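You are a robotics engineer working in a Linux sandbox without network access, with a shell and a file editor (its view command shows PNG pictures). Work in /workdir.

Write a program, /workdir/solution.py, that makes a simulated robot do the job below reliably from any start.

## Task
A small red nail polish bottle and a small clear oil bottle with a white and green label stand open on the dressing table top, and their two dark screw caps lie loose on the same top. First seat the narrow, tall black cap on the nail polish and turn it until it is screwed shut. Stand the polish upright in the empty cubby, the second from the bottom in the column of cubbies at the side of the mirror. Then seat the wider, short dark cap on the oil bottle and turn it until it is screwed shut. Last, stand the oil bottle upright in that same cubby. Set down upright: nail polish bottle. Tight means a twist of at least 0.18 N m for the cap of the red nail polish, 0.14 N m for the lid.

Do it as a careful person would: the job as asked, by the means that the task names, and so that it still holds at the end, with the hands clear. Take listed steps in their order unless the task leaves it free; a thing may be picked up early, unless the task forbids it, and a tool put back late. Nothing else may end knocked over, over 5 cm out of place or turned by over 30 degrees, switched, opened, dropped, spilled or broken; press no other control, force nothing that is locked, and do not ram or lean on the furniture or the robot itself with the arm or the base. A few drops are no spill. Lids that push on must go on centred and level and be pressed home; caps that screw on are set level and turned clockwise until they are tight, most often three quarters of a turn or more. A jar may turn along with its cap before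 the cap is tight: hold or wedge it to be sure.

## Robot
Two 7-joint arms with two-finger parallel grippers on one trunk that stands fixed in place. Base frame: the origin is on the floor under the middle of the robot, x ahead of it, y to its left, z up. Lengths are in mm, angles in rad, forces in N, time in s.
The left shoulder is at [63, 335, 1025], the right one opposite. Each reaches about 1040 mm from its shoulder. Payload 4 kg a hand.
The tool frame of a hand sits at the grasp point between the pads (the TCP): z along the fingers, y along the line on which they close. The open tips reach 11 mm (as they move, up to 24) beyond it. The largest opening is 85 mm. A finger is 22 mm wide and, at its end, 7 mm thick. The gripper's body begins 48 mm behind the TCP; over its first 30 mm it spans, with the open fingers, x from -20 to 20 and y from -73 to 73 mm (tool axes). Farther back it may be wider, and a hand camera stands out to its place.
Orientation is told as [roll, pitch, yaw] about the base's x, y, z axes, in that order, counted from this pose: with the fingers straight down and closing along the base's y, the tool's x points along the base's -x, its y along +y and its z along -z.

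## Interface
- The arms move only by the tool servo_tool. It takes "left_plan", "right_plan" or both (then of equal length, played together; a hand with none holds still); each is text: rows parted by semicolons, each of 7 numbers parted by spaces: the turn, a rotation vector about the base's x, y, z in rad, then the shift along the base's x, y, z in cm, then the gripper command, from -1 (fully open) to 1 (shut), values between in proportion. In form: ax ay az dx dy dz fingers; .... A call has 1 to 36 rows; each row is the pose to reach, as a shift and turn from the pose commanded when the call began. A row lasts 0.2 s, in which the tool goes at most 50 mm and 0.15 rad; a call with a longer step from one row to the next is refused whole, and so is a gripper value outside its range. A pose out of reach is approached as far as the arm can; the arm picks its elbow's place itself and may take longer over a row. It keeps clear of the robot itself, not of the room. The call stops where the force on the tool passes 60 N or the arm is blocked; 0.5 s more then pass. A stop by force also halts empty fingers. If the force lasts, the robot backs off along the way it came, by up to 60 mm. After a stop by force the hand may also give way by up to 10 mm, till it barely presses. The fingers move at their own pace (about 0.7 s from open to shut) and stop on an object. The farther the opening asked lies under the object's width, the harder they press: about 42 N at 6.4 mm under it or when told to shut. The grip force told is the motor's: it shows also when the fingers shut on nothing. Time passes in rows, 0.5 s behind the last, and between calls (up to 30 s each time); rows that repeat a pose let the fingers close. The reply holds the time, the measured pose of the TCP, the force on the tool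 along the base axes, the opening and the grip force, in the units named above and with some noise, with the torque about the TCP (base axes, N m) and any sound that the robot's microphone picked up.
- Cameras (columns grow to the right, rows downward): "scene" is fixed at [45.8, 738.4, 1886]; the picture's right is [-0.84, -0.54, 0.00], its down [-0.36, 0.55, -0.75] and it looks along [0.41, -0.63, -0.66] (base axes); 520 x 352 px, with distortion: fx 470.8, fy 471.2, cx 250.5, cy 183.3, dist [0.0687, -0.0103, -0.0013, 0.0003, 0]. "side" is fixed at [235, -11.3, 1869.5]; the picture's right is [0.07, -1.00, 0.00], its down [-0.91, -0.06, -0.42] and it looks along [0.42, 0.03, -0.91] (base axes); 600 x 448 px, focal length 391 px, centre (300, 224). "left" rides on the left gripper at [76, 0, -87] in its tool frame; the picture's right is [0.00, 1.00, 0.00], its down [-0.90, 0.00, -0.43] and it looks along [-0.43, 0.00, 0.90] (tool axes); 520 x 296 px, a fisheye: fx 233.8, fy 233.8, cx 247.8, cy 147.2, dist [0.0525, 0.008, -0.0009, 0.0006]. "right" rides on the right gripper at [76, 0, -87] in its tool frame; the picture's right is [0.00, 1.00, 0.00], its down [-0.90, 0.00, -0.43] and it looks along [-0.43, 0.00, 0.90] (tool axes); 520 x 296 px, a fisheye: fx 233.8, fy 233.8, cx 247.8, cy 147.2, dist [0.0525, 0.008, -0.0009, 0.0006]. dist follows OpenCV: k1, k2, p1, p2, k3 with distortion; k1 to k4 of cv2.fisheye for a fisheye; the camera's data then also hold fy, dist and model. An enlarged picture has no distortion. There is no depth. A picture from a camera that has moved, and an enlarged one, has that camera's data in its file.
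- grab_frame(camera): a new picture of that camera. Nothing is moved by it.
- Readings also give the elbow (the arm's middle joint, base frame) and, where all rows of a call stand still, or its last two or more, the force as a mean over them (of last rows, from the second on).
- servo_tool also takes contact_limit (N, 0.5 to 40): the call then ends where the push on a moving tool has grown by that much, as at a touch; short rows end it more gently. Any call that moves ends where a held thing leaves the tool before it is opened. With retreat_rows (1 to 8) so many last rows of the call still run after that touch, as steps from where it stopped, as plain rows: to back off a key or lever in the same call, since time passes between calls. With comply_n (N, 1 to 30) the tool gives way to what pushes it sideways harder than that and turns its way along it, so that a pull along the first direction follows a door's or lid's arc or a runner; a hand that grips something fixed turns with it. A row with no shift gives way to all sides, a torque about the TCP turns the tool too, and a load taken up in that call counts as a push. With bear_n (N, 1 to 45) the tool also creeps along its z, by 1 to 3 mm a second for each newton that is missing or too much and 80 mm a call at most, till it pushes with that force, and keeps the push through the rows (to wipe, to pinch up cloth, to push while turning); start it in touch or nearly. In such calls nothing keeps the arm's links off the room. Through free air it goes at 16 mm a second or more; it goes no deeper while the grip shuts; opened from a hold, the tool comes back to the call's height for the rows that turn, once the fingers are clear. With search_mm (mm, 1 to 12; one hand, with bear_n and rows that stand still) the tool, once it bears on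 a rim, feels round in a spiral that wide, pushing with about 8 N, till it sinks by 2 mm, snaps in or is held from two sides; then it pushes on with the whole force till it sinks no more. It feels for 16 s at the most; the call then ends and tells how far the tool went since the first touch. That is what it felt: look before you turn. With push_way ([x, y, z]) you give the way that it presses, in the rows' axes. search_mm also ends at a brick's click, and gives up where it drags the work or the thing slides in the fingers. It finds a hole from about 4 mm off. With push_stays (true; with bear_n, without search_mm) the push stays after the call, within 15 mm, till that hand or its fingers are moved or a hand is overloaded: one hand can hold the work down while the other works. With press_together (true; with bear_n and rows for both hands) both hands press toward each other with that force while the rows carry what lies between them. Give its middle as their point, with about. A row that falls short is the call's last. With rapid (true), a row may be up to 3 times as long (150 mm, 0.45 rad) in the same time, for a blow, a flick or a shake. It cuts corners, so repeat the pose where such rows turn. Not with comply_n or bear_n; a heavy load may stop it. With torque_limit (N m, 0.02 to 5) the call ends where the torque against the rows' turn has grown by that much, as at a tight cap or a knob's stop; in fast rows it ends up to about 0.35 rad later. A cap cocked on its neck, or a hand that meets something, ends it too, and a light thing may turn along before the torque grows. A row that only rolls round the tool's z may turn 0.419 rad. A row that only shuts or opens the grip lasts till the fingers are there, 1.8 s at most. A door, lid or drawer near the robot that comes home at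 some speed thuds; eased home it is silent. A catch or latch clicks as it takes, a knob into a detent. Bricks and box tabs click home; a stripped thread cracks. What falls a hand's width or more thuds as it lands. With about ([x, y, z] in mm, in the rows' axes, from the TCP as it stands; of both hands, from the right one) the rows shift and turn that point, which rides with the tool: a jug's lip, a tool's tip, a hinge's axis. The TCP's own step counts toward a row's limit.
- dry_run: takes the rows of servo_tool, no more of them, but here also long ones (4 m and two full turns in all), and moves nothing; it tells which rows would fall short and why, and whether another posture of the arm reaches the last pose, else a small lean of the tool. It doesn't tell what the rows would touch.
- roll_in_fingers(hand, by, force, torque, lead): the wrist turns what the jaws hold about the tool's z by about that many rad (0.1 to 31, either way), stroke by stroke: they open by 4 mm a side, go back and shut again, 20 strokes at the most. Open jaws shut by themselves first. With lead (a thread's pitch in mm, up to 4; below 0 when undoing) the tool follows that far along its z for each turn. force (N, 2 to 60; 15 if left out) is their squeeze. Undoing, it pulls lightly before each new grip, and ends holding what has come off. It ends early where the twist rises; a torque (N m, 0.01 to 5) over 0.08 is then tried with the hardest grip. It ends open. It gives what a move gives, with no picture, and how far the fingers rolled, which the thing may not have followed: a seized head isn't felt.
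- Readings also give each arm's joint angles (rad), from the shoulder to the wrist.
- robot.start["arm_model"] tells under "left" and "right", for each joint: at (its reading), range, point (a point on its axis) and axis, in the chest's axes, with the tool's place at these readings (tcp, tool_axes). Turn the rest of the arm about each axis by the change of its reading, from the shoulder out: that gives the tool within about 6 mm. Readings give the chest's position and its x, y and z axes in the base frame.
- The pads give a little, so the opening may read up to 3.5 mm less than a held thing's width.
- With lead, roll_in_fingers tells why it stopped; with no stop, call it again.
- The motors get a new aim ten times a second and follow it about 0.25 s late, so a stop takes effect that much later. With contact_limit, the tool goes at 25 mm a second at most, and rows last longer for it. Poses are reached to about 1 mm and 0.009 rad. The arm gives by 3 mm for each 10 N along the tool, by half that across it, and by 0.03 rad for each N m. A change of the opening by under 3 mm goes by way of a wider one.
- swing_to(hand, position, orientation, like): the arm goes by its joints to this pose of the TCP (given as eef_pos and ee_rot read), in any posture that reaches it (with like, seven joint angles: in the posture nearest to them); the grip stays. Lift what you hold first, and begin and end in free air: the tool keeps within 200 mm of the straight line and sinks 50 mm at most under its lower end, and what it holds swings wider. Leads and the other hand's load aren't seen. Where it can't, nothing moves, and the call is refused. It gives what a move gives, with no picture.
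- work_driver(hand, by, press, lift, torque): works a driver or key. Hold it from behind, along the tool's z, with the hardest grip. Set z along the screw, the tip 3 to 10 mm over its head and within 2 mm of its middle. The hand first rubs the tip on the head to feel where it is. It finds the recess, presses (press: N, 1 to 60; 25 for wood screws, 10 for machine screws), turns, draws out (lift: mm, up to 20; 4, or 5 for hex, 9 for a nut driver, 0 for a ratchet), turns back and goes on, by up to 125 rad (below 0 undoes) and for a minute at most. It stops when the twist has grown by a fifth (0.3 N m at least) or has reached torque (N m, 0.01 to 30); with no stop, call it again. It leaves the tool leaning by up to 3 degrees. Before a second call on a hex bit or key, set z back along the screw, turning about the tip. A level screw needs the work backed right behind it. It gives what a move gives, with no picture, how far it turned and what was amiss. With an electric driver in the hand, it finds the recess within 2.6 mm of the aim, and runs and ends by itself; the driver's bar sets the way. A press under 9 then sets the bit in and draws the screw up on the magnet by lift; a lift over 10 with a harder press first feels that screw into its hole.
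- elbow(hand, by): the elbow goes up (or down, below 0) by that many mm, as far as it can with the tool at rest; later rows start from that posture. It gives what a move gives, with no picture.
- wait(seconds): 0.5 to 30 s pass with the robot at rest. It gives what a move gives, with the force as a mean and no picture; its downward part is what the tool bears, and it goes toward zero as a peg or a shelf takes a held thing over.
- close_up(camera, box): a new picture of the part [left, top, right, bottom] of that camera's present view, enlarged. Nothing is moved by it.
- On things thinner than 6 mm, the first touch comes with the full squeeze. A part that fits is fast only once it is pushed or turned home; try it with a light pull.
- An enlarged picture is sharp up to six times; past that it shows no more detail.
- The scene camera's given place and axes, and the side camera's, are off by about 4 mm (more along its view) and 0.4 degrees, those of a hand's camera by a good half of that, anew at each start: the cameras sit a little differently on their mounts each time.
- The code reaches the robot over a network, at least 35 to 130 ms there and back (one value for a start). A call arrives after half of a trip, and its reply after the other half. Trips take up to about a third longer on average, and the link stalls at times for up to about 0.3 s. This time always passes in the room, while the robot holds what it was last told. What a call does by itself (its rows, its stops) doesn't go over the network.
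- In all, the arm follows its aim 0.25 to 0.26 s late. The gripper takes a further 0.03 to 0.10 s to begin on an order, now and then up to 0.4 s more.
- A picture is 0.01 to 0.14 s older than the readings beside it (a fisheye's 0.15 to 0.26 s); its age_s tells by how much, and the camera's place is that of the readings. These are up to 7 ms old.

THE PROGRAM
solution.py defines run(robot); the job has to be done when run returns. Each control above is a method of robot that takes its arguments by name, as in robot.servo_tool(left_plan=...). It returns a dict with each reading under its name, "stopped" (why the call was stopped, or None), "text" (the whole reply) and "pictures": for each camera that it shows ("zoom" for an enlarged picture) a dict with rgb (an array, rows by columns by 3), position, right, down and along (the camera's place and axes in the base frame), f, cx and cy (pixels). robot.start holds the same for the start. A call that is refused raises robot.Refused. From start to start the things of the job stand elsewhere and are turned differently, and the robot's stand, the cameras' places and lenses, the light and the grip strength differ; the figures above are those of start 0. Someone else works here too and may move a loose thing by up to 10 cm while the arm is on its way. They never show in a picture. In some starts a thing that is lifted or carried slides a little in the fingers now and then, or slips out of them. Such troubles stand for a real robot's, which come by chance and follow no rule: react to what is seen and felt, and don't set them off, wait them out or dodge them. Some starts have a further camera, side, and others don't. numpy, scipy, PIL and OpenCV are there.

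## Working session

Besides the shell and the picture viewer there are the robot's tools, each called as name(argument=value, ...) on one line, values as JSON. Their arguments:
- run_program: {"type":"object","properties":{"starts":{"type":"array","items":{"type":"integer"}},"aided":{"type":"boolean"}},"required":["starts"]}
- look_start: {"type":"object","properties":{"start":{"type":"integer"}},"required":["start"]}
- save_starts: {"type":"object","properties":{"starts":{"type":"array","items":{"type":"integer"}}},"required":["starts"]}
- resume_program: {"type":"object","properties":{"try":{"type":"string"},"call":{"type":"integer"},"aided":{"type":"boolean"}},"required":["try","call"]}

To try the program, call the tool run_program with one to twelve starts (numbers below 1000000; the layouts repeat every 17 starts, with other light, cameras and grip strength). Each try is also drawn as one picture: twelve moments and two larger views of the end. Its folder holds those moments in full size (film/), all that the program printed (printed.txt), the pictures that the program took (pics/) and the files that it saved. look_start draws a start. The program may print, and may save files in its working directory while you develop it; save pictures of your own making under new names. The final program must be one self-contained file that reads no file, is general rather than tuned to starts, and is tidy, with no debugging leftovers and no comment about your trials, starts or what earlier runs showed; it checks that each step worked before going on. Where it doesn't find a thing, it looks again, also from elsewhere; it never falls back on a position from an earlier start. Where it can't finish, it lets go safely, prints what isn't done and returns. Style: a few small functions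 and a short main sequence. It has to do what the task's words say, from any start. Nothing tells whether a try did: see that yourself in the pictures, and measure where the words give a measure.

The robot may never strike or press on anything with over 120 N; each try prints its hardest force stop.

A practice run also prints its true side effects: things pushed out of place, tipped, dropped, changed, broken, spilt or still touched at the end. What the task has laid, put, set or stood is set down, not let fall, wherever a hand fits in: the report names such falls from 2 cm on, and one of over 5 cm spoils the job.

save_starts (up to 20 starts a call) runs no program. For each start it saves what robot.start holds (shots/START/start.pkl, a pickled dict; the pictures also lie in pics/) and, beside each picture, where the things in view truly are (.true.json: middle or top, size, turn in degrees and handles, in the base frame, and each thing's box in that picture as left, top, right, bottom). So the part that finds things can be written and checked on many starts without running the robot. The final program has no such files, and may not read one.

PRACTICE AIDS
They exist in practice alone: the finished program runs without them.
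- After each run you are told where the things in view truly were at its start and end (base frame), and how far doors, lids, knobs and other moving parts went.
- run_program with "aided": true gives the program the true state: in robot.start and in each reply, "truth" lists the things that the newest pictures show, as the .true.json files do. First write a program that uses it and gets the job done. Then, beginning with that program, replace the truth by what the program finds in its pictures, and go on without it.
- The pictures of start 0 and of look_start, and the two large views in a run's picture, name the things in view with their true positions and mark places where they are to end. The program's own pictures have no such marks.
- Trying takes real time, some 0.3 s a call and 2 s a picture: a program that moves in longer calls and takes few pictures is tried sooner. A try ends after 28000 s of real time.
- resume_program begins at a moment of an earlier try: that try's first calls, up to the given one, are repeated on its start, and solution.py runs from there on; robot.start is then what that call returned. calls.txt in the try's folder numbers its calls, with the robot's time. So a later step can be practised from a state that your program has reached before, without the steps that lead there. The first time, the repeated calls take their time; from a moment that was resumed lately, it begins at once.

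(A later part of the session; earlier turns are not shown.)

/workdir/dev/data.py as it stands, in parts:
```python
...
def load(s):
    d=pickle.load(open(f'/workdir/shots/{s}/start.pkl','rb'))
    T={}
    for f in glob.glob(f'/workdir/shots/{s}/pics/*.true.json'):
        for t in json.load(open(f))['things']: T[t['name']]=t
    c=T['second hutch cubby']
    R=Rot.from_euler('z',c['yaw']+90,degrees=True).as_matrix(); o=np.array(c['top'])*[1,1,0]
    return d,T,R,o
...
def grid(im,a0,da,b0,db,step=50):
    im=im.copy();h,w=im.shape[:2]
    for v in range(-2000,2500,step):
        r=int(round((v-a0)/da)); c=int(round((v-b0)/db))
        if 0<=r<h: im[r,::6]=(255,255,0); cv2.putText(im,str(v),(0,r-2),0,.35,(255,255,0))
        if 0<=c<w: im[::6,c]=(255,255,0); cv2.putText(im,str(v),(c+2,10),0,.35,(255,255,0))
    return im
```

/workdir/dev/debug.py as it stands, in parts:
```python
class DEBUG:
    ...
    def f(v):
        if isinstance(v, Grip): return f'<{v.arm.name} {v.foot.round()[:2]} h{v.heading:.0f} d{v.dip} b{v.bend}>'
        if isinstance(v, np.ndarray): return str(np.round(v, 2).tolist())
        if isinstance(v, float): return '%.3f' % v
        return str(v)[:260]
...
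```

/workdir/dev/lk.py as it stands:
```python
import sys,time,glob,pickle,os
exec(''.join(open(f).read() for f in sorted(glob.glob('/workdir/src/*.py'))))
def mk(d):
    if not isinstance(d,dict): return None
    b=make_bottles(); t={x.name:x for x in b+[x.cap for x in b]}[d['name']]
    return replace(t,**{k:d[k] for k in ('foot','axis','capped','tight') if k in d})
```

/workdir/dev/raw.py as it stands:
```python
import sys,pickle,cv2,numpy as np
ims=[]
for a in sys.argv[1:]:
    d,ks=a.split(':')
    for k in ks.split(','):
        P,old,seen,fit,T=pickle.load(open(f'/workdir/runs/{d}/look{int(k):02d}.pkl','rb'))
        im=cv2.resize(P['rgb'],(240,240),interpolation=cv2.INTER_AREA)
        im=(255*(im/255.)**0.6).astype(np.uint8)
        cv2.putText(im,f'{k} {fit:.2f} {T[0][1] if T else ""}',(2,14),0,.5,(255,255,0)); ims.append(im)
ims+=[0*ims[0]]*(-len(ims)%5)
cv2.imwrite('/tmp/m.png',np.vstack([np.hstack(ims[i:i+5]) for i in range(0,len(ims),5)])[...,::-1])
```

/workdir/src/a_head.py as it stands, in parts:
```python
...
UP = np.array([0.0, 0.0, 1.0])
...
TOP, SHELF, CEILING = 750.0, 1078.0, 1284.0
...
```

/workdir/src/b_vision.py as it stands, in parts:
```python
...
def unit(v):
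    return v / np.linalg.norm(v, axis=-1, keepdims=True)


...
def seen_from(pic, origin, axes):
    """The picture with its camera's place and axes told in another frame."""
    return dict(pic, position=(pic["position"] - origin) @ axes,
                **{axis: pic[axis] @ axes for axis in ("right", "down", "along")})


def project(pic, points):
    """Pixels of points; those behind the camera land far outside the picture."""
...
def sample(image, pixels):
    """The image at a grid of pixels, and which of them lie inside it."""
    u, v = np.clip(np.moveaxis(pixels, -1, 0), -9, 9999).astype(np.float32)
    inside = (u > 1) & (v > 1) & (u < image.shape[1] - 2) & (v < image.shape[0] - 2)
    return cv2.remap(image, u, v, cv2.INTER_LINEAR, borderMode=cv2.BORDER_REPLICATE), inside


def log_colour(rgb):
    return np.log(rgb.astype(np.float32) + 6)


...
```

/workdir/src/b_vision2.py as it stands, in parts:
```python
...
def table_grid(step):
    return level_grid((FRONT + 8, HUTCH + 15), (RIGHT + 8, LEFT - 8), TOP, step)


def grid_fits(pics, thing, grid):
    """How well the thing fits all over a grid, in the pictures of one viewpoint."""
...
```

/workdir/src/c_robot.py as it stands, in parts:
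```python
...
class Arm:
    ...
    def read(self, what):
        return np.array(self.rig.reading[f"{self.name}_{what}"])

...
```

```bash
cd /workdir; ls runs/022_start108/pics | head -20; grep -n "close_up" runs/022_start108/full.txt | head -10 | cut -c1-120; python3 - <<'E'
import cv2,glob,numpy as np
fs=sorted(glob.glob('/workdir/runs/022_start108/pics/*zoom*.png'))[:8]
ims=[cv2.resize(cv2.imread(f),(400,400)) for f in fs]; print(cv2.imread(fs[0]).shape)
cv2.imwrite('/tmp/m.png',np.vstack([np.hstack(ims[i:i+4]) for i in (0,4)]))
E
```

```text
000_left.json
000_left.png
000_right.json
000_right.png
000_scene.json
000_scene.png
000_side.json
000_side.png
006_zoom.json
006_zoom.png
007_zoom.json
007_zoom.png
008_zoom.json
008_zoom.png
012_zoom.json
012_zoom.png
013_zoom.json
013_zoom.png
014_zoom.json
014_zoom.png
7:#4 close_up {'camera': 'left', 'box': [160, 18, 365, 224]} 
9:#5 close_up {'camera': 'left', 'box': [307, 22, 505, 220]} 
11:#6 close_up {'camera': 'left', 'box': [365, 48, 520, 202]} 
17:#9 close_up {'camera': 'right', 'box': [194, 51, 351, 208]} 
19:#10 close_up {'camera': 'right', 'box': [152, 85, 272, 205]} 
21:#11 close_up {'camera': 'right', 'box': [130, 107, 224, 201]} 
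25:#13 close_up {'camera': 'right', 'box': [230, 121, 290, 181]} 
29:#15 close_up {'camera': 'right', 'box': [163, 70, 223, 130]} 
33:#17 close_up {'camera': 'right', 'box': [197, 135, 257, 195]} 
47:#24 close_up {'camera': 'right', 'box': [200, 113, 292, 206]} 
(520, 520, 3)
```

View /tmp/m.png

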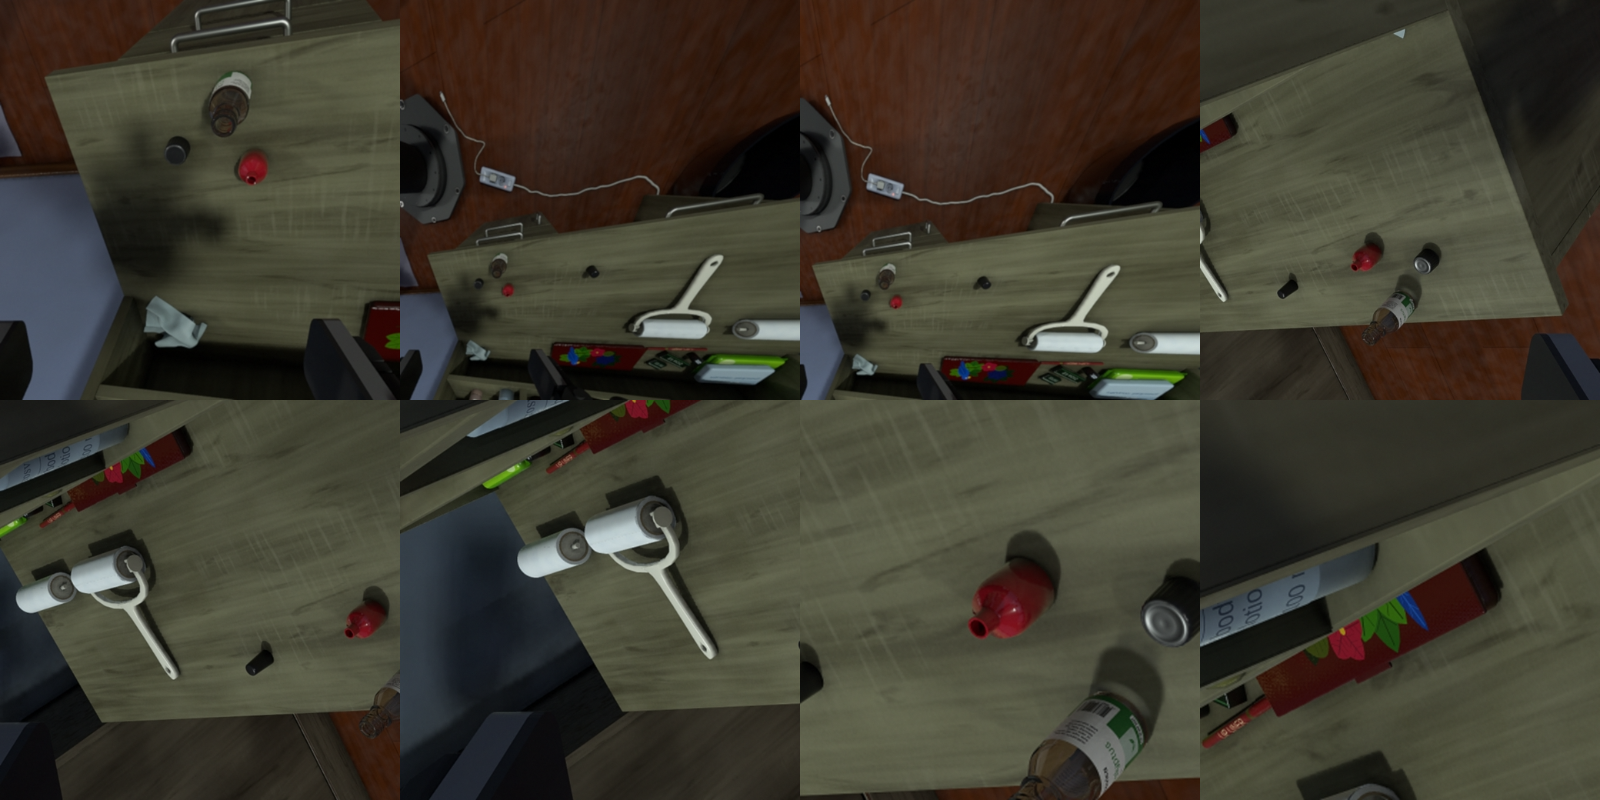

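```bash
cd /workdir; sed -n '/plan </,/done screw/p' runs/022_start112/log.txt | cut -c1-170 | head -42; echo; grep -v "twist\|likely" runs/022_start102/log.txt | sed -n '/done stand the nail/,/done screw/p' | cut -c1-175
```

```text
#81 221s r457 plan <right [-318.  144.] h30 d10 b-1> <left [-318.  144.] h30 d90 b1> None
#92 248s r492 look13 right nail polish 0.511 [-317.7, 144.1, 750.0] moved [0.0, 0.4] err [0.94, 0.41] 769.000 0 capped 
#95 250s r497 look14 right nail polish 0.497 [-317.3, 144.1, 750.0] moved [0.4, 0.0] err [1.34, 0.41] 769.000 0 capped 
#96 253s r501    off right [1.9, 0.23, -1.1]
#103 263s r520 look15 left nail polish 0.487 [-317.54, 137.72, 750.0] moved [0.0, -6.8] err [1.1, -5.97] 770.000 0 capped 
#106 268s r530 look16 left nail polish 0.479 [-315.14, 141.32, 750.0] moved [2.4, 3.6] err [3.5, -2.37] 770.000 0 capped 
#106 268s r530 offset [-1.35, -2.74]
#106 268s r530 in holder [-17.42, 6.77, 15.86]
#109 274s r542 FAILED the left hand does not hold the tall cap ['screw_shut', 'tighten', 'regrip', 'check_grip']
#119 294s r570    refused: swing_to was refused: it found no way there; nothing moved right [0.25, 0.88, 0.05, 0.84, -0.04, 1.43, -0.73] [0.21, -0.27, 0.03, 2.07, -0.58, 
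#131 316s r614 likely nail polish [-319.0, 142.0, 750.0] 0.525
#133 320s r622 look17 right nail polish 0.852 [-319.6, 142.6, 750.0] moved [-0.6, 0.6] err [-0.78, -1.03] 769.000 0  REC
#133 320s r623 likely oil bottle [-343.0, -56.0, 750.0] 0.518
#135 325s r634 look18 right oil bottle 0.635 [-343.2, -56.2, 750.0] moved [-0.2, -0.2] err [-0.52, -1.2] 790.000 0  REC
#135 325s r635 likely tall cap [-298.0, 241.0, 750.0] 0.770
#137 330s r644 look19 right tall cap 0.862 [-298.6, 239.7, 750.0] moved [-0.6, -1.3] err [-1.97, -3.58] 764.000 0  REC
#137 330s r645 likely short cap [-289.0, 1.0, 750.0] 0.708
#139 335s r654 look20 right short cap 0.724 [-289.2, 1.2, 750.0] moved [-0.2, 0.2] err [-1.83, -1.63] 759.000 0  REC
#139 335s r657 carry tall cap <left [-299.  240.] h45 d40 b-1> <left [-214.   37.] h0 d40 b-1>
#147 355s r683 look21 left tall cap 0.687 [-296.2, 242.1, 750.0] moved [2.4, 2.4] err [0.43, -1.18] 764.000 0  
#150 358s r687 look22 left tall cap 0.660 [-297.0, 241.3, 750.0] moved [-0.8, -0.8] err [-0.37, -1.98] 764.000 0  
#155 373s r711 touch False 4.704 17.3
#156 376s r716 touch True -0.896 17.3
#161 383s r729 look23 left tall cap 0.777 [-212.7, 36.4, 750.0] moved [1.3, -0.6] err [-0.38, -1.59] 764.000 0  REC
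#161 383s r729 plan <right [-320.  143.] h30 d10 b-1> <left [-320.  143.] h30 d90 b1> <left [-213.   36.] h15 d90 b1>
#171 406s r759 look24 right nail polish 0.827 [-318.4, 143.8, 750.0] moved [1.2, 1.2] err [0.42, 0.17] 769.000 0  
#174 409s r764 look25 right nail polish 0.869 [-318.4, 143.4, 750.0] moved [0.0, -0.4] err [0.42, -0.23] 769.000 0  
#181 421s r784 look26 left nail polish 0.693 [-316.64, 141.02, 750.0] moved [2.0, -2.8] err [1.46, -3.31] 769.000 0  
#184 425s r795 look27 left nail polish 0.640 [-320.24, 143.82, 750.0] moved [-3.6, 2.8] err [-1.43, 0.19] 769.000 0  
#184 425s r795 offset [-2.99, 1.21]
#184 425s r795 in holder [-15.7, 0.46, 16.56]
#188 432s r809 look28 left tall cap 0.748 [-211.1, 36.8, 750.0] moved [1.6, 0.4] err [1.22, -1.19] 764.000 0  
#191 437s r819 look29 left tall cap 0.652 [-212.7, 36.0, 750.0] moved [-1.6, -0.8] err [-0.38, -1.99] 764.000 0  
#191 437s r819 offset [0.25, 1.25]
#194 440s r826 look30 left tall cap 0.745 [-213.1, 36.01, 750.0] moved [-0.8, -1.2] err [-0.78, -1.98] 764.000 0  
#196 444s r833 in hand [-0.4, -1.5, -36.81]
#197 446s r836    off left [0.26, -0.63, -2.21]
#201 454s r853 touch True -0.407 16.5
#202 463s r873 seat 2.500 [-1.32, -0.18, -5.51] -0.301 stopped in row 3 (left hand): it sank and bears again, or is held from two sides; the commanded pose is now the mea
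#206 470s r887 stroke False [1.17, -2.02] 1.027 [-0.13, 0.1, 0.01] 16.8
#208 476s r897    off left [-0.94, 1.8, -0.77]
#211 482s r911 stroke False [1.43, -2.11] -0.373 [-0.07, 0.18, 0.01] 16.7

#116 208s r410 done stand the nail polish in the cubby
#116 208s r410 plan <right [-347.  261.] h30 d10 b-1> <left [-347.  261.] h30 d90 b1> <left [-293.   10.] h-45 d90 b1>
#121 219s r426 look14 right oil bottle 0.592 [-345.4, 255.1, 750.0] moved [1.6, -5.6] err [-1.54, -0.2] 790.000 0  
#124 222s r431 look15 right oil bottle 0.594 [-344.6, 255.5, 750.0] moved [0.8, 0.4] err [-0.74, 0.2] 790.000 0  
#130 234s r453 look16 left oil bottle 0.514 [-346.4, 254.66, 750.0] moved [-1.6, -1.2] err [-2.55, -1.64] 790.000 0  
#133 239s r465 look17 left oil bottle 0.463 [-345.6, 259.06, 750.0] moved [0.8, 4.4] err [-1.75, 2.76] 790.000 0  
#133 239s r465 offset [-2.41, -2.05]
#133 239s r465 in holder [-26.55, -0.16, 16.97]
#137 243s r475 look18 left short cap 0.731 [-292.5, 11.4, 750.0] moved [0.4, 1.2] err [-0.51, 2.78] 759.000 0  
#140 248s r486 look19 left short cap 0.723 [-289.3, 9.4, 750.0] moved [3.2, -2.0] err [2.69, 0.78] 759.000 0  
#140 248s r486 offset [-0.6, -2.61]
#143 251s r494 look20 left short cap 0.686 [-289.5, 9.59, 750.0] moved [2.4, 0.8] err [2.49, 0.97] 759.000 0  
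#144 254s r500    off left [-1.16, 1.64, -0.39]
#146 256s r504 in hand [-0.23, -0.87, -26.7]
#148 260s r513    stopped: stopped in row 9 (left hand): the held thing left the tool; the commanded pose is now the measured one
#148 260s r513 FAILED the left hand was stopped: stopped in row 9 (left hand): the held thing left the tool; the commanded pose is now the measured one ['screw_shut', 'seat', 
#174 306s r587 look21 right oil bottle 0.500 [-343.6, 248.3, 750.0] moved [-0.6, -1.7] err [-0.5, -1.58] 790.000 0  REC
#176 337s r653 look22 right short cap 0.841 [-282.8, 0.1, 750.0] moved [0.2, -0.9] err [-0.66, -0.77] 759.000 180 axis [0.0, 0.0, -1.0]  REC
#176 337s r654 carry short cap <left [-283.    0.] h-105 d25 b1> <left [-284.    2.] h-180 d115 b1>
#183 358s r681 look23 left short cap 0.803 [-279.6, 0.5, 750.0] moved [3.2, 0.4] err [2.54, -0.37] 759.000 180 axis [0.0, 0.0, -1.0]  
#186 361s r685 look24 left short cap 0.769 [-280.0, 0.1, 750.0] moved [-0.4, -0.4] err [2.14, -0.77] 759.000 180 axis [0.0, 0.0, -1.0]  
#190 367s r695    stopped: stopped in row 5 (left hand): the held thing left the tool; the commanded pose is now the measured one
#190 367s r695 FAILED the left hand was stopped: stopped in row 5 (left hand): the held thing left the tool; the commanded pose is now the measured one ['take_stock', 'take_st
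#205 392s r737 look25 right oil bottle 0.571 [-343.9, 250.2, 750.0] moved [-3.9, 3.2] err [-2.27, 1.57] 790.000 0  REC
#207 423s r802 look26 right short cap 0.785 [-282.4, -8.2, 750.0] moved [-2.4, -0.2] axis [0.0, 0.0, -1.0]  REC
#207 423s r802 carry short cap <left [-282.   -8.] h-105 d25 b1> <left [-284.  -33.] h-180 d115 b1>
#213 439s r822 look27 left short cap 0.804 [-278.8, -9.4, 750.0] moved [3.6, -1.2] err [3.07, -0.74] 759.000 180 axis [0.0, 0.0, -1.0]  
#216 442s r826 look28 left short cap 0.774 [-279.2, -9.4, 750.0] moved [-0.4, 0.0] err [2.67, -0.74] 759.000 180 axis [0.0, 0.0, -1.0]  
#221 458s r854 touch False 5.422 22.9
#222 462s r860 touch True -3.178 22.9
#227 467s r869 look29 left short cap 0.871 [-280.8, -31.7, 750.0] moved [3.2, 1.3] err [3.17, -2.05] 762.000 90 axis [1.0, -0.0, 0.0]  REC
#227 467s r870 carry short cap <right [-281.  -32.] h0 d80 b1> <right [-284.  -33.] h-60 d80 b1>
#233 484s r891 look30 right short cap 0.655 [-283.6, -29.3, 750.0] moved [-2.8, 2.4] err [0.37, 0.35] 762.000 90 axis [1.0, -0.0, 0.0]  
#236 487s r896 look31 right short cap 0.676 [-283.6, -29.3, 750.0] moved [0.0, 0.0] err [0.37, 0.35] 762.000 90 axis [1.0, -0.0, 0.0]  
#241 503s r919 touch False 4.848 23.5
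#242 506s r923 touch True -1.152 23.5
#247 511s r933 look32 right short cap 0.628 [-286.1, -33.2, 750.0] moved [-2.1, -0.2] err [-0.11, 0.44] 762.000 90 axis [0.54, -0.84, 0.0]  REC
#247 511s r933 carry short cap <right [-286.  -33.] h-57 d115 b1> <right [-284.    2.] h-45 d25 b1>
#251 519s r942 look33 right short cap 0.842 [-285.7, -33.6, 750.0] moved [0.4, -0.4] err [0.29, 0.04] 762.000 90 axis [0.54, -0.84, 0.0]  
#254 522s r946 look34 right short cap 0.817 [-286.1, -34.0, 750.0] moved [-0.4, -0.4] err [-0.11, -0.36] 762.000 90 axis [0.54, -0.84, 0.0]  
#259 539s r971 touch False 11.271 23.7
#260 544s r978 touch True -0.029 23.7
#265 549s r988 look35 right short cap 0.815 [-279.7, -2.3, 750.0] moved [4.3, -4.3] err [-0.86, 0.37] 759.000 0  REC
#265 549s r988 plan <right [-344.  250.] h30 d22 b-1> <left [-344.  250.] h30 d90 b1> <left [-280.   -2.] h0 d90 b1>
#272 566s r1007 look36 right oil bottle 0.618 [-342.7, 248.2, 750.0] moved [1.2, -2.0] err [-1.07, -0.43] 790.000 0  
#275 569s r1010 look37 right oil bottle 0.575 [-341.9, 248.2, 750.0] moved [0.8, 0.0] err [-0.27, -0.43] 790.000 0  
#281 581s r1030 look38 left oil bottle 0.439 [-344.12, 246.29, 750.0] moved [-2.4, -1.6] err [-2.49, -1.34] 790.000 0  
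#284 586s r1038 look39 left oil bottle 0.449 [-342.52, 250.29, 750.0] moved [1.6, 4.0] err [-0.89, 2.66] 790.000 0  
#284 586s r1038 offset [-1.89, -2.39]
#284 586s r1038 in holder [-26.86, 0.46, 23.55]
#288 592s r1050 look40 left short cap 0.737 [-281.3, -2.3, 750.0] moved [-1.6, 0.0] err [-2.46, 0.37] 759.000 0  
#291 597s r1058 look41 left short cap 0.689 [-277.7, -0.7, 750.0] moved [3.6, 1.6] err [1.14, 1.97] 759.000 0  
#291 597s r1058 offset [-1.13, -2.54]
#294 600s r1064 look42 left short cap 0.723 [-278.3, -0.9, 750.0] moved [0.4, 2.4] err [0.53, 1.78] 759.000 0  
#296 605s r1071 in hand [0.07, 0.27, -27.3]
#298 609s r1082    off left [-1.61, -0.08, -1.8]
#301 613s r1090 touch True 8.999 23.2
#302 619s r1101 seat 2.500 [0.79, 0.41, -2.5] 8.999 stopped in row 3 (left hand): it sank and bears again, or is held from two sides; the commanded pose is now the measured on
#306 625s r1115 stroke False [-0.17, -0.03] 0.507 [-0.07, 0.03, 0.08] 23.0
#310 634s r1133 stroke False [0.11, -0.17] -0.493 [-0.12, 0.09, 0.02] 23.7
#314 643s r1149 stroke True [0.14, 0.15] -0.193 [-0.05, 0.0, -0.08] 23.2
#337 672s r1198 done screw the oil bottle shut
```

```bash
cd /workdir; cat runs/022_start108/pics/006_zoom.json | head -c 600; echo; cat dev/data.py; ls runs/022_start108/*.pkl runs/019_start108/*.pkl runs/018_start5/*.pkl| grep -v look | tr '\n' ' '; cat runs/022_start108/pics/000_left.json | head -c 500
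```

```text
{"position": [488.1, 252.7, 1106.9], "right": [0.8028, 0.5499, -0.2305], "down": [0.5474, -0.5264, 0.6506], "along": [0.2365, -0.6484, -0.7235], "f": 507.6, "cx": 217.8, "cy": 333.5, "age_s": 0.212}
import json,pickle,glob,sys
sys.path.insert(0,'/workdir/dev')
from base import *
def load(s):
    d=pickle.load(open(f'/workdir/shots/{s}/start.pkl','rb'))
    T={}
    for f in glob.glob(f'/workdir/shots/{s}/pics/*.true.json'):
        for t in json.load(open(f))['things']: T[t['name']]=t
    c=T['second hutch cubby']
    R=Rot.from_euler('z',c['yaw']+90,degrees=True).as_matrix(); o=np.array(c['top'])*[1,1,0]
    return d,T,R,o
def warp(P,pts):
    sh=pts.shape[:2]; uv=project(P,pts.reshape(-1,3)).reshape(*sh,2).astype(np.float32)
    return cv2.remap(P['rgb'],uv[...,0],uv[...,1],cv2.INTER_CUBIC)
def grid(im,a0,da,b0,db,step=50):
    im=im.copy();h,w=im.shape[:2]
    for v in range(-2000,2500,step):
        r=int(round((v-a0)/da)); c=int(round((v-b0)/db))
        if 0<=r<h: im[r,::6]=(255,255,0); cv2.putText(im,str(v),(0,r-2),0,.35,(255,255,0))
        if 0<=c<w: im[::6,c]=(255,255,0); cv2.putText(im,str(v),(c+2,10),0,.35,(255,255,0))
    return im
runs/018_start5/ck000.pkl runs/018_start5/ck122.pkl runs/018_start5/ck147.pkl runs/018_start5/ck238.pkl runs/018_start5/ck265.pkl runs/018_start5/ck332.pkl runs/018_start5/ck398.pkl runs/018_start5/ck464.pkl runs/018_start5/ck531.pkl runs/019_start108/ck000.pkl runs/019_start108/ck113.pkl runs/019_start108/ck178.pkl runs/019_start108/ck253.pkl runs/019_start108/ck321.pkl runs/019_start108/ck389.pkl runs/022_start108/ck000.pkl runs/022_start108/ck150.pkl runs/022_start108/ck183.pkl runs/022_start108/ck194.pkl runs/022_start108/ck213.pkl runs/022_start108/ck229.pkl runs/022_start108/ck245.pkl runs/022_start108/ck260.pkl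 runs/022_start108/ck274.pkl runs/022_start108/ck290.pkl {"position": [268.1, 151.8, 1330.7], "right": [0.0006, 1.0, 0.0011], "down": [0.9029, -0.001, 0.4298], "along": [0.4298, 0.0007, -0.9029], "f": 233.8, "cx": 247.8, "cy": 147.2, "fy": 233.8, "dist": [0.0525, 0.008, -0.0009, 0.0006], "model": "fisheye", "age_s": 0.192}
```

```bash
cd /workdir; cat > dev/mkset.py <<'E'
import sys; sys.path.insert(0,'/workdir/dev')
from lk import *
from data import load
import json,re
def rd(f):
    P=json.load(open(f[:-4]+'.json')); P={k:(np.array(v) if isinstance(v,list) else v) for k,v in P.items()}; P['rgb']=cv2.imread(f)[...,::-1].copy(); return P
S=[]
for d in sorted(glob.glob('/workdir/runs/01[789]_*')+glob.glob('/workdir/runs/02[2-9]_*')):
    s=int(d.split('start')[1]); _,T,R,o=load(s%17)
    cks=sorted(glob.glob(d+'/ck*.pkl'))
    if len(cks)<2: continue
    rig=pickle.load(open(cks[1],'rb')); rig=rig.get('rig',rig)
    try: A,O=rig['axes'],rig['origin']
    except Exception as e: print(d,e); continue
    fs=sorted(glob.glob(d+'/pics/*_zoom.png'))[:6]
    P=[seen_from(rd(f),O,A) for f in fs]
    f3=lambda c:(np.array(c)-O)@A*[1,1,0]+UP*TOP
    cap=lambda p:f3(R@p+o)
    feet={'nail polish':f3(T['nail polish bottle']['centre']),'oil bottle':f3(T['oil dropper bottle']['centre']),'tall cap':cap([-299,241,0]),'short cap':cap([-289,1,0])}
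    S.append((d[14:],[P[:3],P[3:]],feet))
pickle.dump(S,open('/tmp/set.pkl','wb')); print(len(S))
print(sorted({(int(n.split('start')[1])%17,*[int(v) for v in f['oil bottle'][:2]//10*10],*[int(v) for v in f['nail polish'][:2]//10*10]) for n,_,f in S}))
E
python3 dev/mkset.py; cat > dev/t_set.py <<'E'
import sys; sys.path.insert(0,'/workdir/dev')
from lk import *
if len(sys.argv)>2: exec(open(sys.argv[2]).read())
S=pickle.load(open('/tmp/set.pkl','rb')); name=sys.argv[1]; out=[]
for n,views,feet in S:
    t=mk(dict(name=name)); grid=table_grid(3.0)
    fits=np.mean([grid_fits(p,t,grid) for p in views],0)
    if name!='nail polish': fits[np.linalg.norm(grid-feet['nail polish'],axis=2)<20]=-1
    dist=np.linalg.norm(grid-feet[name],axis=2)
    tr=fits[dist<12].max(); f=np.where(dist>25,fits,-9); out.append((tr-f.max(),tr,f.max(),n,grid.reshape(-1,3)[f.argmax()][:2]))
out.sort(key=lambda o:o[0])
for o in out[:8]: print('%.2f true %.2f false %.2f'%o[:3],*o[3:])
print('median margin',np.median([o[0] for o in out]).round(3),'min true',min(o[1] for o in out).round(2),'max false',max(o[2] for o in out).round(2))
E
time OMP_NUM_THREADS=1 python3 dev/t_set.py 'oil bottle'
```

```text
32
[(0, -350, 240, -290, 140), (0, -350, 250, -290, 150), (1, -90, 100, -180, 270), (2, -150, 160, -130, -10), (3, -280, 90, -220, 210), (4, -170, -70, -130, 240), (5, -290, -60, -300, 200), (5, -290, -60, -290, 200), (6, -340, 60, -280, 70), (6, -340, 60, -270, 70), (7, -330, 140, -100, 90), (8, -260, 240, -250, 130), (8, -260, 250, -250, 140), (9, -220, 120, -280, 140), (10, -350, -60, -180, 310), (11, -330, 80, -330, 290), (11, -320, 80, -330, 290), (12, -150, 250, -240, -30), (12, -140, 250, -240, -40), (13, -310, -70, -220, 110), (13, -310, -70, -220, 120), (14, -310, 130, -330, 310), (15, -240,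 260, -290, 140), (15, -240, 260, -290, 150), (16, -300, 40, -340, -10)]
-0.01 true 0.41 false 0.42 022_start108 [-67. 217.]
0.03 true 0.43 false 0.40 019_start108 [-67. 217.]
0.06 true 0.51 false 0.45 019_start111 [-64. 214.]
0.07 true 0.50 false 0.43 018_start9 [-61. 211.]
0.10 true 0.46 false 0.36 019_start107 [-67. 211.]
0.12 true 0.47 false 0.35 018_start5 [-64. 211.]
0.15 true 0.36 false 0.20 022_start114 [ -85. -101.]
0.15 true 0.43 false 0.28 022_start102 [-64. 214.]
median margin 0.269 min true 0.36 max false 0.45
real	0m32.595s
user	0m30.761s
sys	0m2.967s
```

```bash
cd /workdir; cat > /tmp/v.py <<'E'
import sys; sys.path.insert(0,'/workdir/dev')
from lk import *
S=pickle.load(open('/tmp/set.pkl','rb')); ims=[]
t=mk(dict(name='oil bottle'))
for n,views,feet in S[::2][:16]:
    for pics in views:
        c=feet['oil bottle']+t.middle
        P=max(pics,key=lambda P:P['f']*sample(P['rgb'],project(P,c[None,None]))[1].item())
        ray=unit(c-P['position']); a=unit(np.cross(ray,UP)); u=np.cross(a,ray)
        y,x=np.mgrid[60:-60:-0.6,-45:45:0.6]
        im=sample(P['rgb'],project(P,c+x[...,None]*a+y[...,None]*u))[0]
        ims.append((255*(im/255.)**0.7).astype(np.uint8))
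cv2.imwrite('/tmp/m.png',np.vstack([np.hstack(ims[i:i+8]) for i in range(0,32,8)])[...,::-1])
E
python3 /tmp/v.py
```

```text
(no output)
```

View /tmp/m.png

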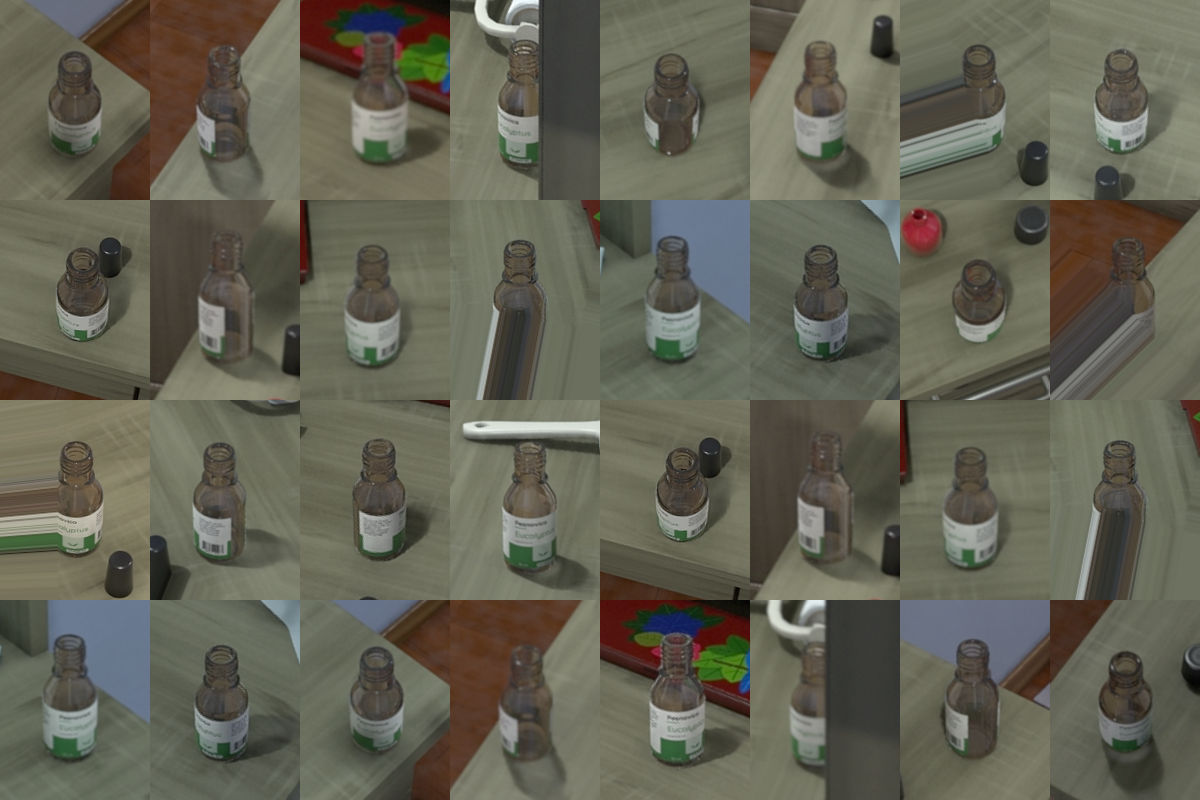

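```bash
cd /workdir; cat > /tmp/v.py <<'E'
import sys; sys.path.insert(0,'/workdir/dev')
from lk import *
def inner(pic,t):
    mid=t.foot+t.middle; aside=unit(np.cross(t.axis,mid-pic['position']))
    pts=mid+np.linspace(-.3,.3,5)[:,None,None]*t.height*t.axis+np.linspace(-.2,.2,3)[:,None]*t.width*aside
    c=sample(log_colour(pic['rgb']),project(pic,pts))[0].reshape(-1,3)
    w=np.median(log_colour(pic['rgb']).reshape(-1,3),0)
    return np.c_[c.mean(1)-w.mean(),c[:,0]-c[:,1],c[:,2]-c[:,1]]
D={}
for f in sorted(glob.glob('/workdir/runs/019_*/look*.pkl')+glob.glob('/workdir/runs/02*/look*.pkl')):
    pic,old,seen,fit,T=pickle.load(open(f,'rb'))
    t=mk(seen)
    if T and np.linalg.norm((T[0][0]-t.foot)[:2])>15: key=t.name+' FALSE'
    else: key=t.name
    if fit<0.25: continue
    D.setdefault(key,[]).append((inner(pic,t),fit,f))
for k,v in sorted(D.items()):
    X=np.array([x[0] for x in v]); print(k,len(v),'fit',np.percentile([x[1] for x in v],[0,5,50,100]).round(2))
    for j,nm in enumerate(('bright','red','blue')): print('    ',nm,'median per look',np.percentile(np.median(X[...,j],1),[0,5,50,95,100]).round(2),'all',np.percentile(X[...,j],[1,5,95,99]).round(2))
E
python3 /tmp/v.py; for n in 'nail polish' 'tall cap' 'short cap'; do echo $n; OMP_NUM_THREADS=1 python3 dev/t_set.py "$n" | sed -n '1,3p;9p'; done
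```

```text
nail polish 311 fit [0.25 0.39 0.79 0.92]
     bright median per look [-1.56 -1.34 -0.61 -0.19  0.4 ] all [-1.72 -1.51  0.12  0.59]
     red median per look [-0.1   0.01  1.3   1.68  1.87] all [-0.08 -0.03  1.97  2.12]
     blue median per look [-0.19 -0.06  0.2   0.33  0.41] all [-0.27 -0.2   0.49  0.6 ]
nail polish FALSE 15 fit [0.25 0.25 0.33 0.46]
     bright median per look [-1.02 -0.94 -0.33  0.7   0.72] all [-1.07 -1.01  0.73  0.8 ]
     red median per look [-0.03 -0.02  0.17  2.02  2.06] all [-0.11 -0.03  2.07  2.22]
     blue median per look [-0.27 -0.25 -0.06  0.84  0.86] all [-0.35 -0.31  0.89  0.99]
oil bottle 267 fit [0.29 0.48 0.63 0.76]
     bright median per look [-0.76 -0.67 -0.43  0.16  0.82] all [-1.35 -1.04  0.67  1.31]
     red median per look [-0.1  -0.02  0.07  0.15  0.22] all [-0.11 -0.06  0.2   0.28]
     blue median per look [-0.29 -0.22 -0.12 -0.04  0.01] all [-0.36 -0.3   0.02  0.08]
oil bottle FALSE 13 fit [0.26 0.26 0.36 0.41]
     bright median per look [-1.35 -1.33 -0.9   0.35  1.02] all [-1.45 -1.41  0.94  1.12]
     red median per look [-0.03 -0.03  1.04  1.66  1.68] all [-1.56 -0.88  1.75  1.79]
     blue median per look [-0.29 -0.29 -0.2  -0.1  -0.08] all [-2.4  -0.92  0.74  0.91]
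short cap 178 fit [0.55 0.63 0.72 0.9 ]
     bright median per look [-2.45 -1.55 -0.61  0.39  1.66] all [-2.43 -1.68  0.48  1.31]
     red median per look [-0.11 -0.08 -0.03  0.    0.03] all [-0.12 -0.09  0.02  0.05]
     blue median per look [-0.12 -0.04 -0.    0.05  0.09] all [-0.2  -0.09  0.07  0.14]
short cap FALSE 1 fit [0.43 0.43 0.43 0.43]
     bright median per look [-0.82 -0.82 -0.82 -0.82 -0.82] all [-0.99 -0.99 -0.36 -0.33]
     red median per look [0.82 0.82 0.82 0.82 0.82] all [-0.84 -0.82  1.03  1.03]
     blue median per look [-0.45 -0.45 -0.45 -0.45 -0.45] all [-1.71 -1.71 -0.17  0.07]
tall cap 155 fit [0.51 0.65 0.76 0.89]
     bright median per look [-1.72 -1.6  -1.2  -0.89 -0.7 ] all [-1.96 -1.67 -0.36  0.29]
     red median per look [-0.12 -0.09 -0.03  0.    0.07] all [-0.14 -0.11  0.03  0.08]
     blue median per look [-0.21 -0.15 -0.01  0.07  0.09] all [-0.28 -0.24  0.12  0.16]
nail polish
0.37 true 0.78 false 0.41 022_start108 [-67. 214.]
0.38 true 0.79 false 0.41 019_start108 [-67. 214.]
0.39 true 0.70 false 0.31 018_start5 [-61. 211.]
median margin 0.478 min true 0.7 max false 0.41
tall cap
0.15 true 0.47 false 0.33 019_start107 [-58. 517.]
0.17 true 0.53 false 0.36 018_start5 [-286.    1.]
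0.23 true 0.68 false 0.45 019_start106 [-289.    1.]
median margin 0.329 min true 0.47 max false 0.45
short cap
0.22 true 0.62 false 0.40 022_start108 [-67. 280.]
0.22 true 0.65 false 0.43 018_start8 [-295.  238.]
0.23 true 0.64 false 0.40 019_start108 [-67. 277.]
median margin 0.334 min true 0.6 max false 0.43
```

```bash
cd /workdir; sed -n '/FAILED/,/plan </p' runs/022_start112/log.txt | cut -c1-170 | head -20; python3 dev/raw.py 022_start112:10,11,12,13,15; grep -h "oil bottle 0.[0-4]" runs/022_start{114,104,102,112}/log.txt | cut -c1-150
```

```text
#33 95s r230 FAILED the nail polish is not where it was expected ['screw_shut', 'arrange', 'carry', 'grasp', 'look']
#49 124s r277 likely nail polish [-232.0, 304.0, 750.0] 0.810
#51 128s r286 look6 right nail polish 0.811 [-231.4, 303.5, 750.0] moved [0.6, -0.5] err [-2.66, 0.46] 769.000 0  REC
#51 128s r287 likely oil bottle [-343.0, -56.0, 750.0] 0.437
#53 133s r298 look7 right oil bottle 0.445 [-344.3, -55.5, 750.0] moved [-1.3, 0.5] err [-1.32, -0.61] 790.000 0  REC
#53 133s r300 likely tall cap [-298.0, 244.0, 750.0] 0.801
#55 139s r308 look8 right tall cap 0.756 [-298.2, 242.0, 750.0] moved [-0.2, -2.0]  REC
#55 139s r310 likely short cap [-289.0, 1.0, 750.0] 0.613
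#57 143s r319 look9 right short cap 0.668 [-288.4, 2.3, 750.0] moved [0.6, 1.3] err [-0.87, -0.51] 759.000 0  REC
#57 143s r345 carry nail polish <left [-231.  304.] h60 d60 b1> <left [-319.  142.] h90 d60 b1>
#64 183s r389 look10 left nail polish 0.821 [-228.6, 301.9, 750.0] moved [2.8, -1.6] err [0.14, -1.14] 769.000 0  
#67 186s r395 look11 left nail polish 0.819 [-227.8, 301.1, 750.0] moved [0.8, -0.8] err [0.94, -1.94] 769.000 0  
#68 189s r398    off left [0.89, -1.18, 1.4]
#71 193s r404    off left [-0.59, -1.1, -2.8]
#74 204s r425 touch False 35.600 26.0
#75 212s r438 touch False 12.100 26.0
#76 216s r445 touch True -0.100 26.0
#81 221s r457 look12 left nail polish 0.841 [-317.7, 143.7, 750.0] moved [1.3, 1.7] err [0.94, 0.01] 769.000 0 capped REC
#81 221s r457 plan <right [-318.  144.] h30 d10 b-1> <left [-318.  144.] h30 d90 b1> None
#109 274s r542 FAILED the left hand does not hold the tall cap ['screw_shut', 'tighten', 'regrip', 'check_grip']
#15 36s r85 look1 right oil bottle 0.291 [-142.2, 245.3, 750.0] moved [-3.2, -4.7] err [-3.98, -6.33] 790.000 0  REC
#17 40s r97 look2 right oil bottle 0.263 [-232.6, -32.1, 750.0] moved [-0.6, 2.9] err [-94.38, -283.73] 790.000 0  REC
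#19 44s r111 look3 right oil bottle 0.169 [-87.4, -103.8, 750.0] moved [0.6, -2.8] err [50.82, -355.43] 790.000 0  REC
#209 400s r778 look21 right oil bottle 0.481 [-139.6, 248.1, 750.0] moved [-0.8, -1.6] err [-1.38, -3.53] 790.000 0  
#228 436s r808 look23 left oil bottle 0.474 [-213.8, 115.24, 750.0] moved [3.6, 3.6] err [-0.51, 2.59] 790.000 0  
#133 239s r465 look17 left oil bottle 0.463 [-345.6, 259.06, 750.0] moved [0.8, 4.4] err [-1.75, 2.76] 790.000 0  
#281 581s r1030 look38 left oil bottle 0.439 [-344.12, 246.29, 750.0] moved [-2.4, -1.6] err [-2.49, -1.34] 790.000 0  
#284 586s r1038 look39 left oil bottle 0.449 [-342.52, 250.29, 750.0] moved [1.6, 4.0] err [-0.89, 2.66] 790.000 0  
#53 133s r298 look7 right oil bottle 0.445 [-344.3, -55.5, 750.0] moved [-1.3, 0.5] err [-1.32, -0.61] 790.000 0  REC
```

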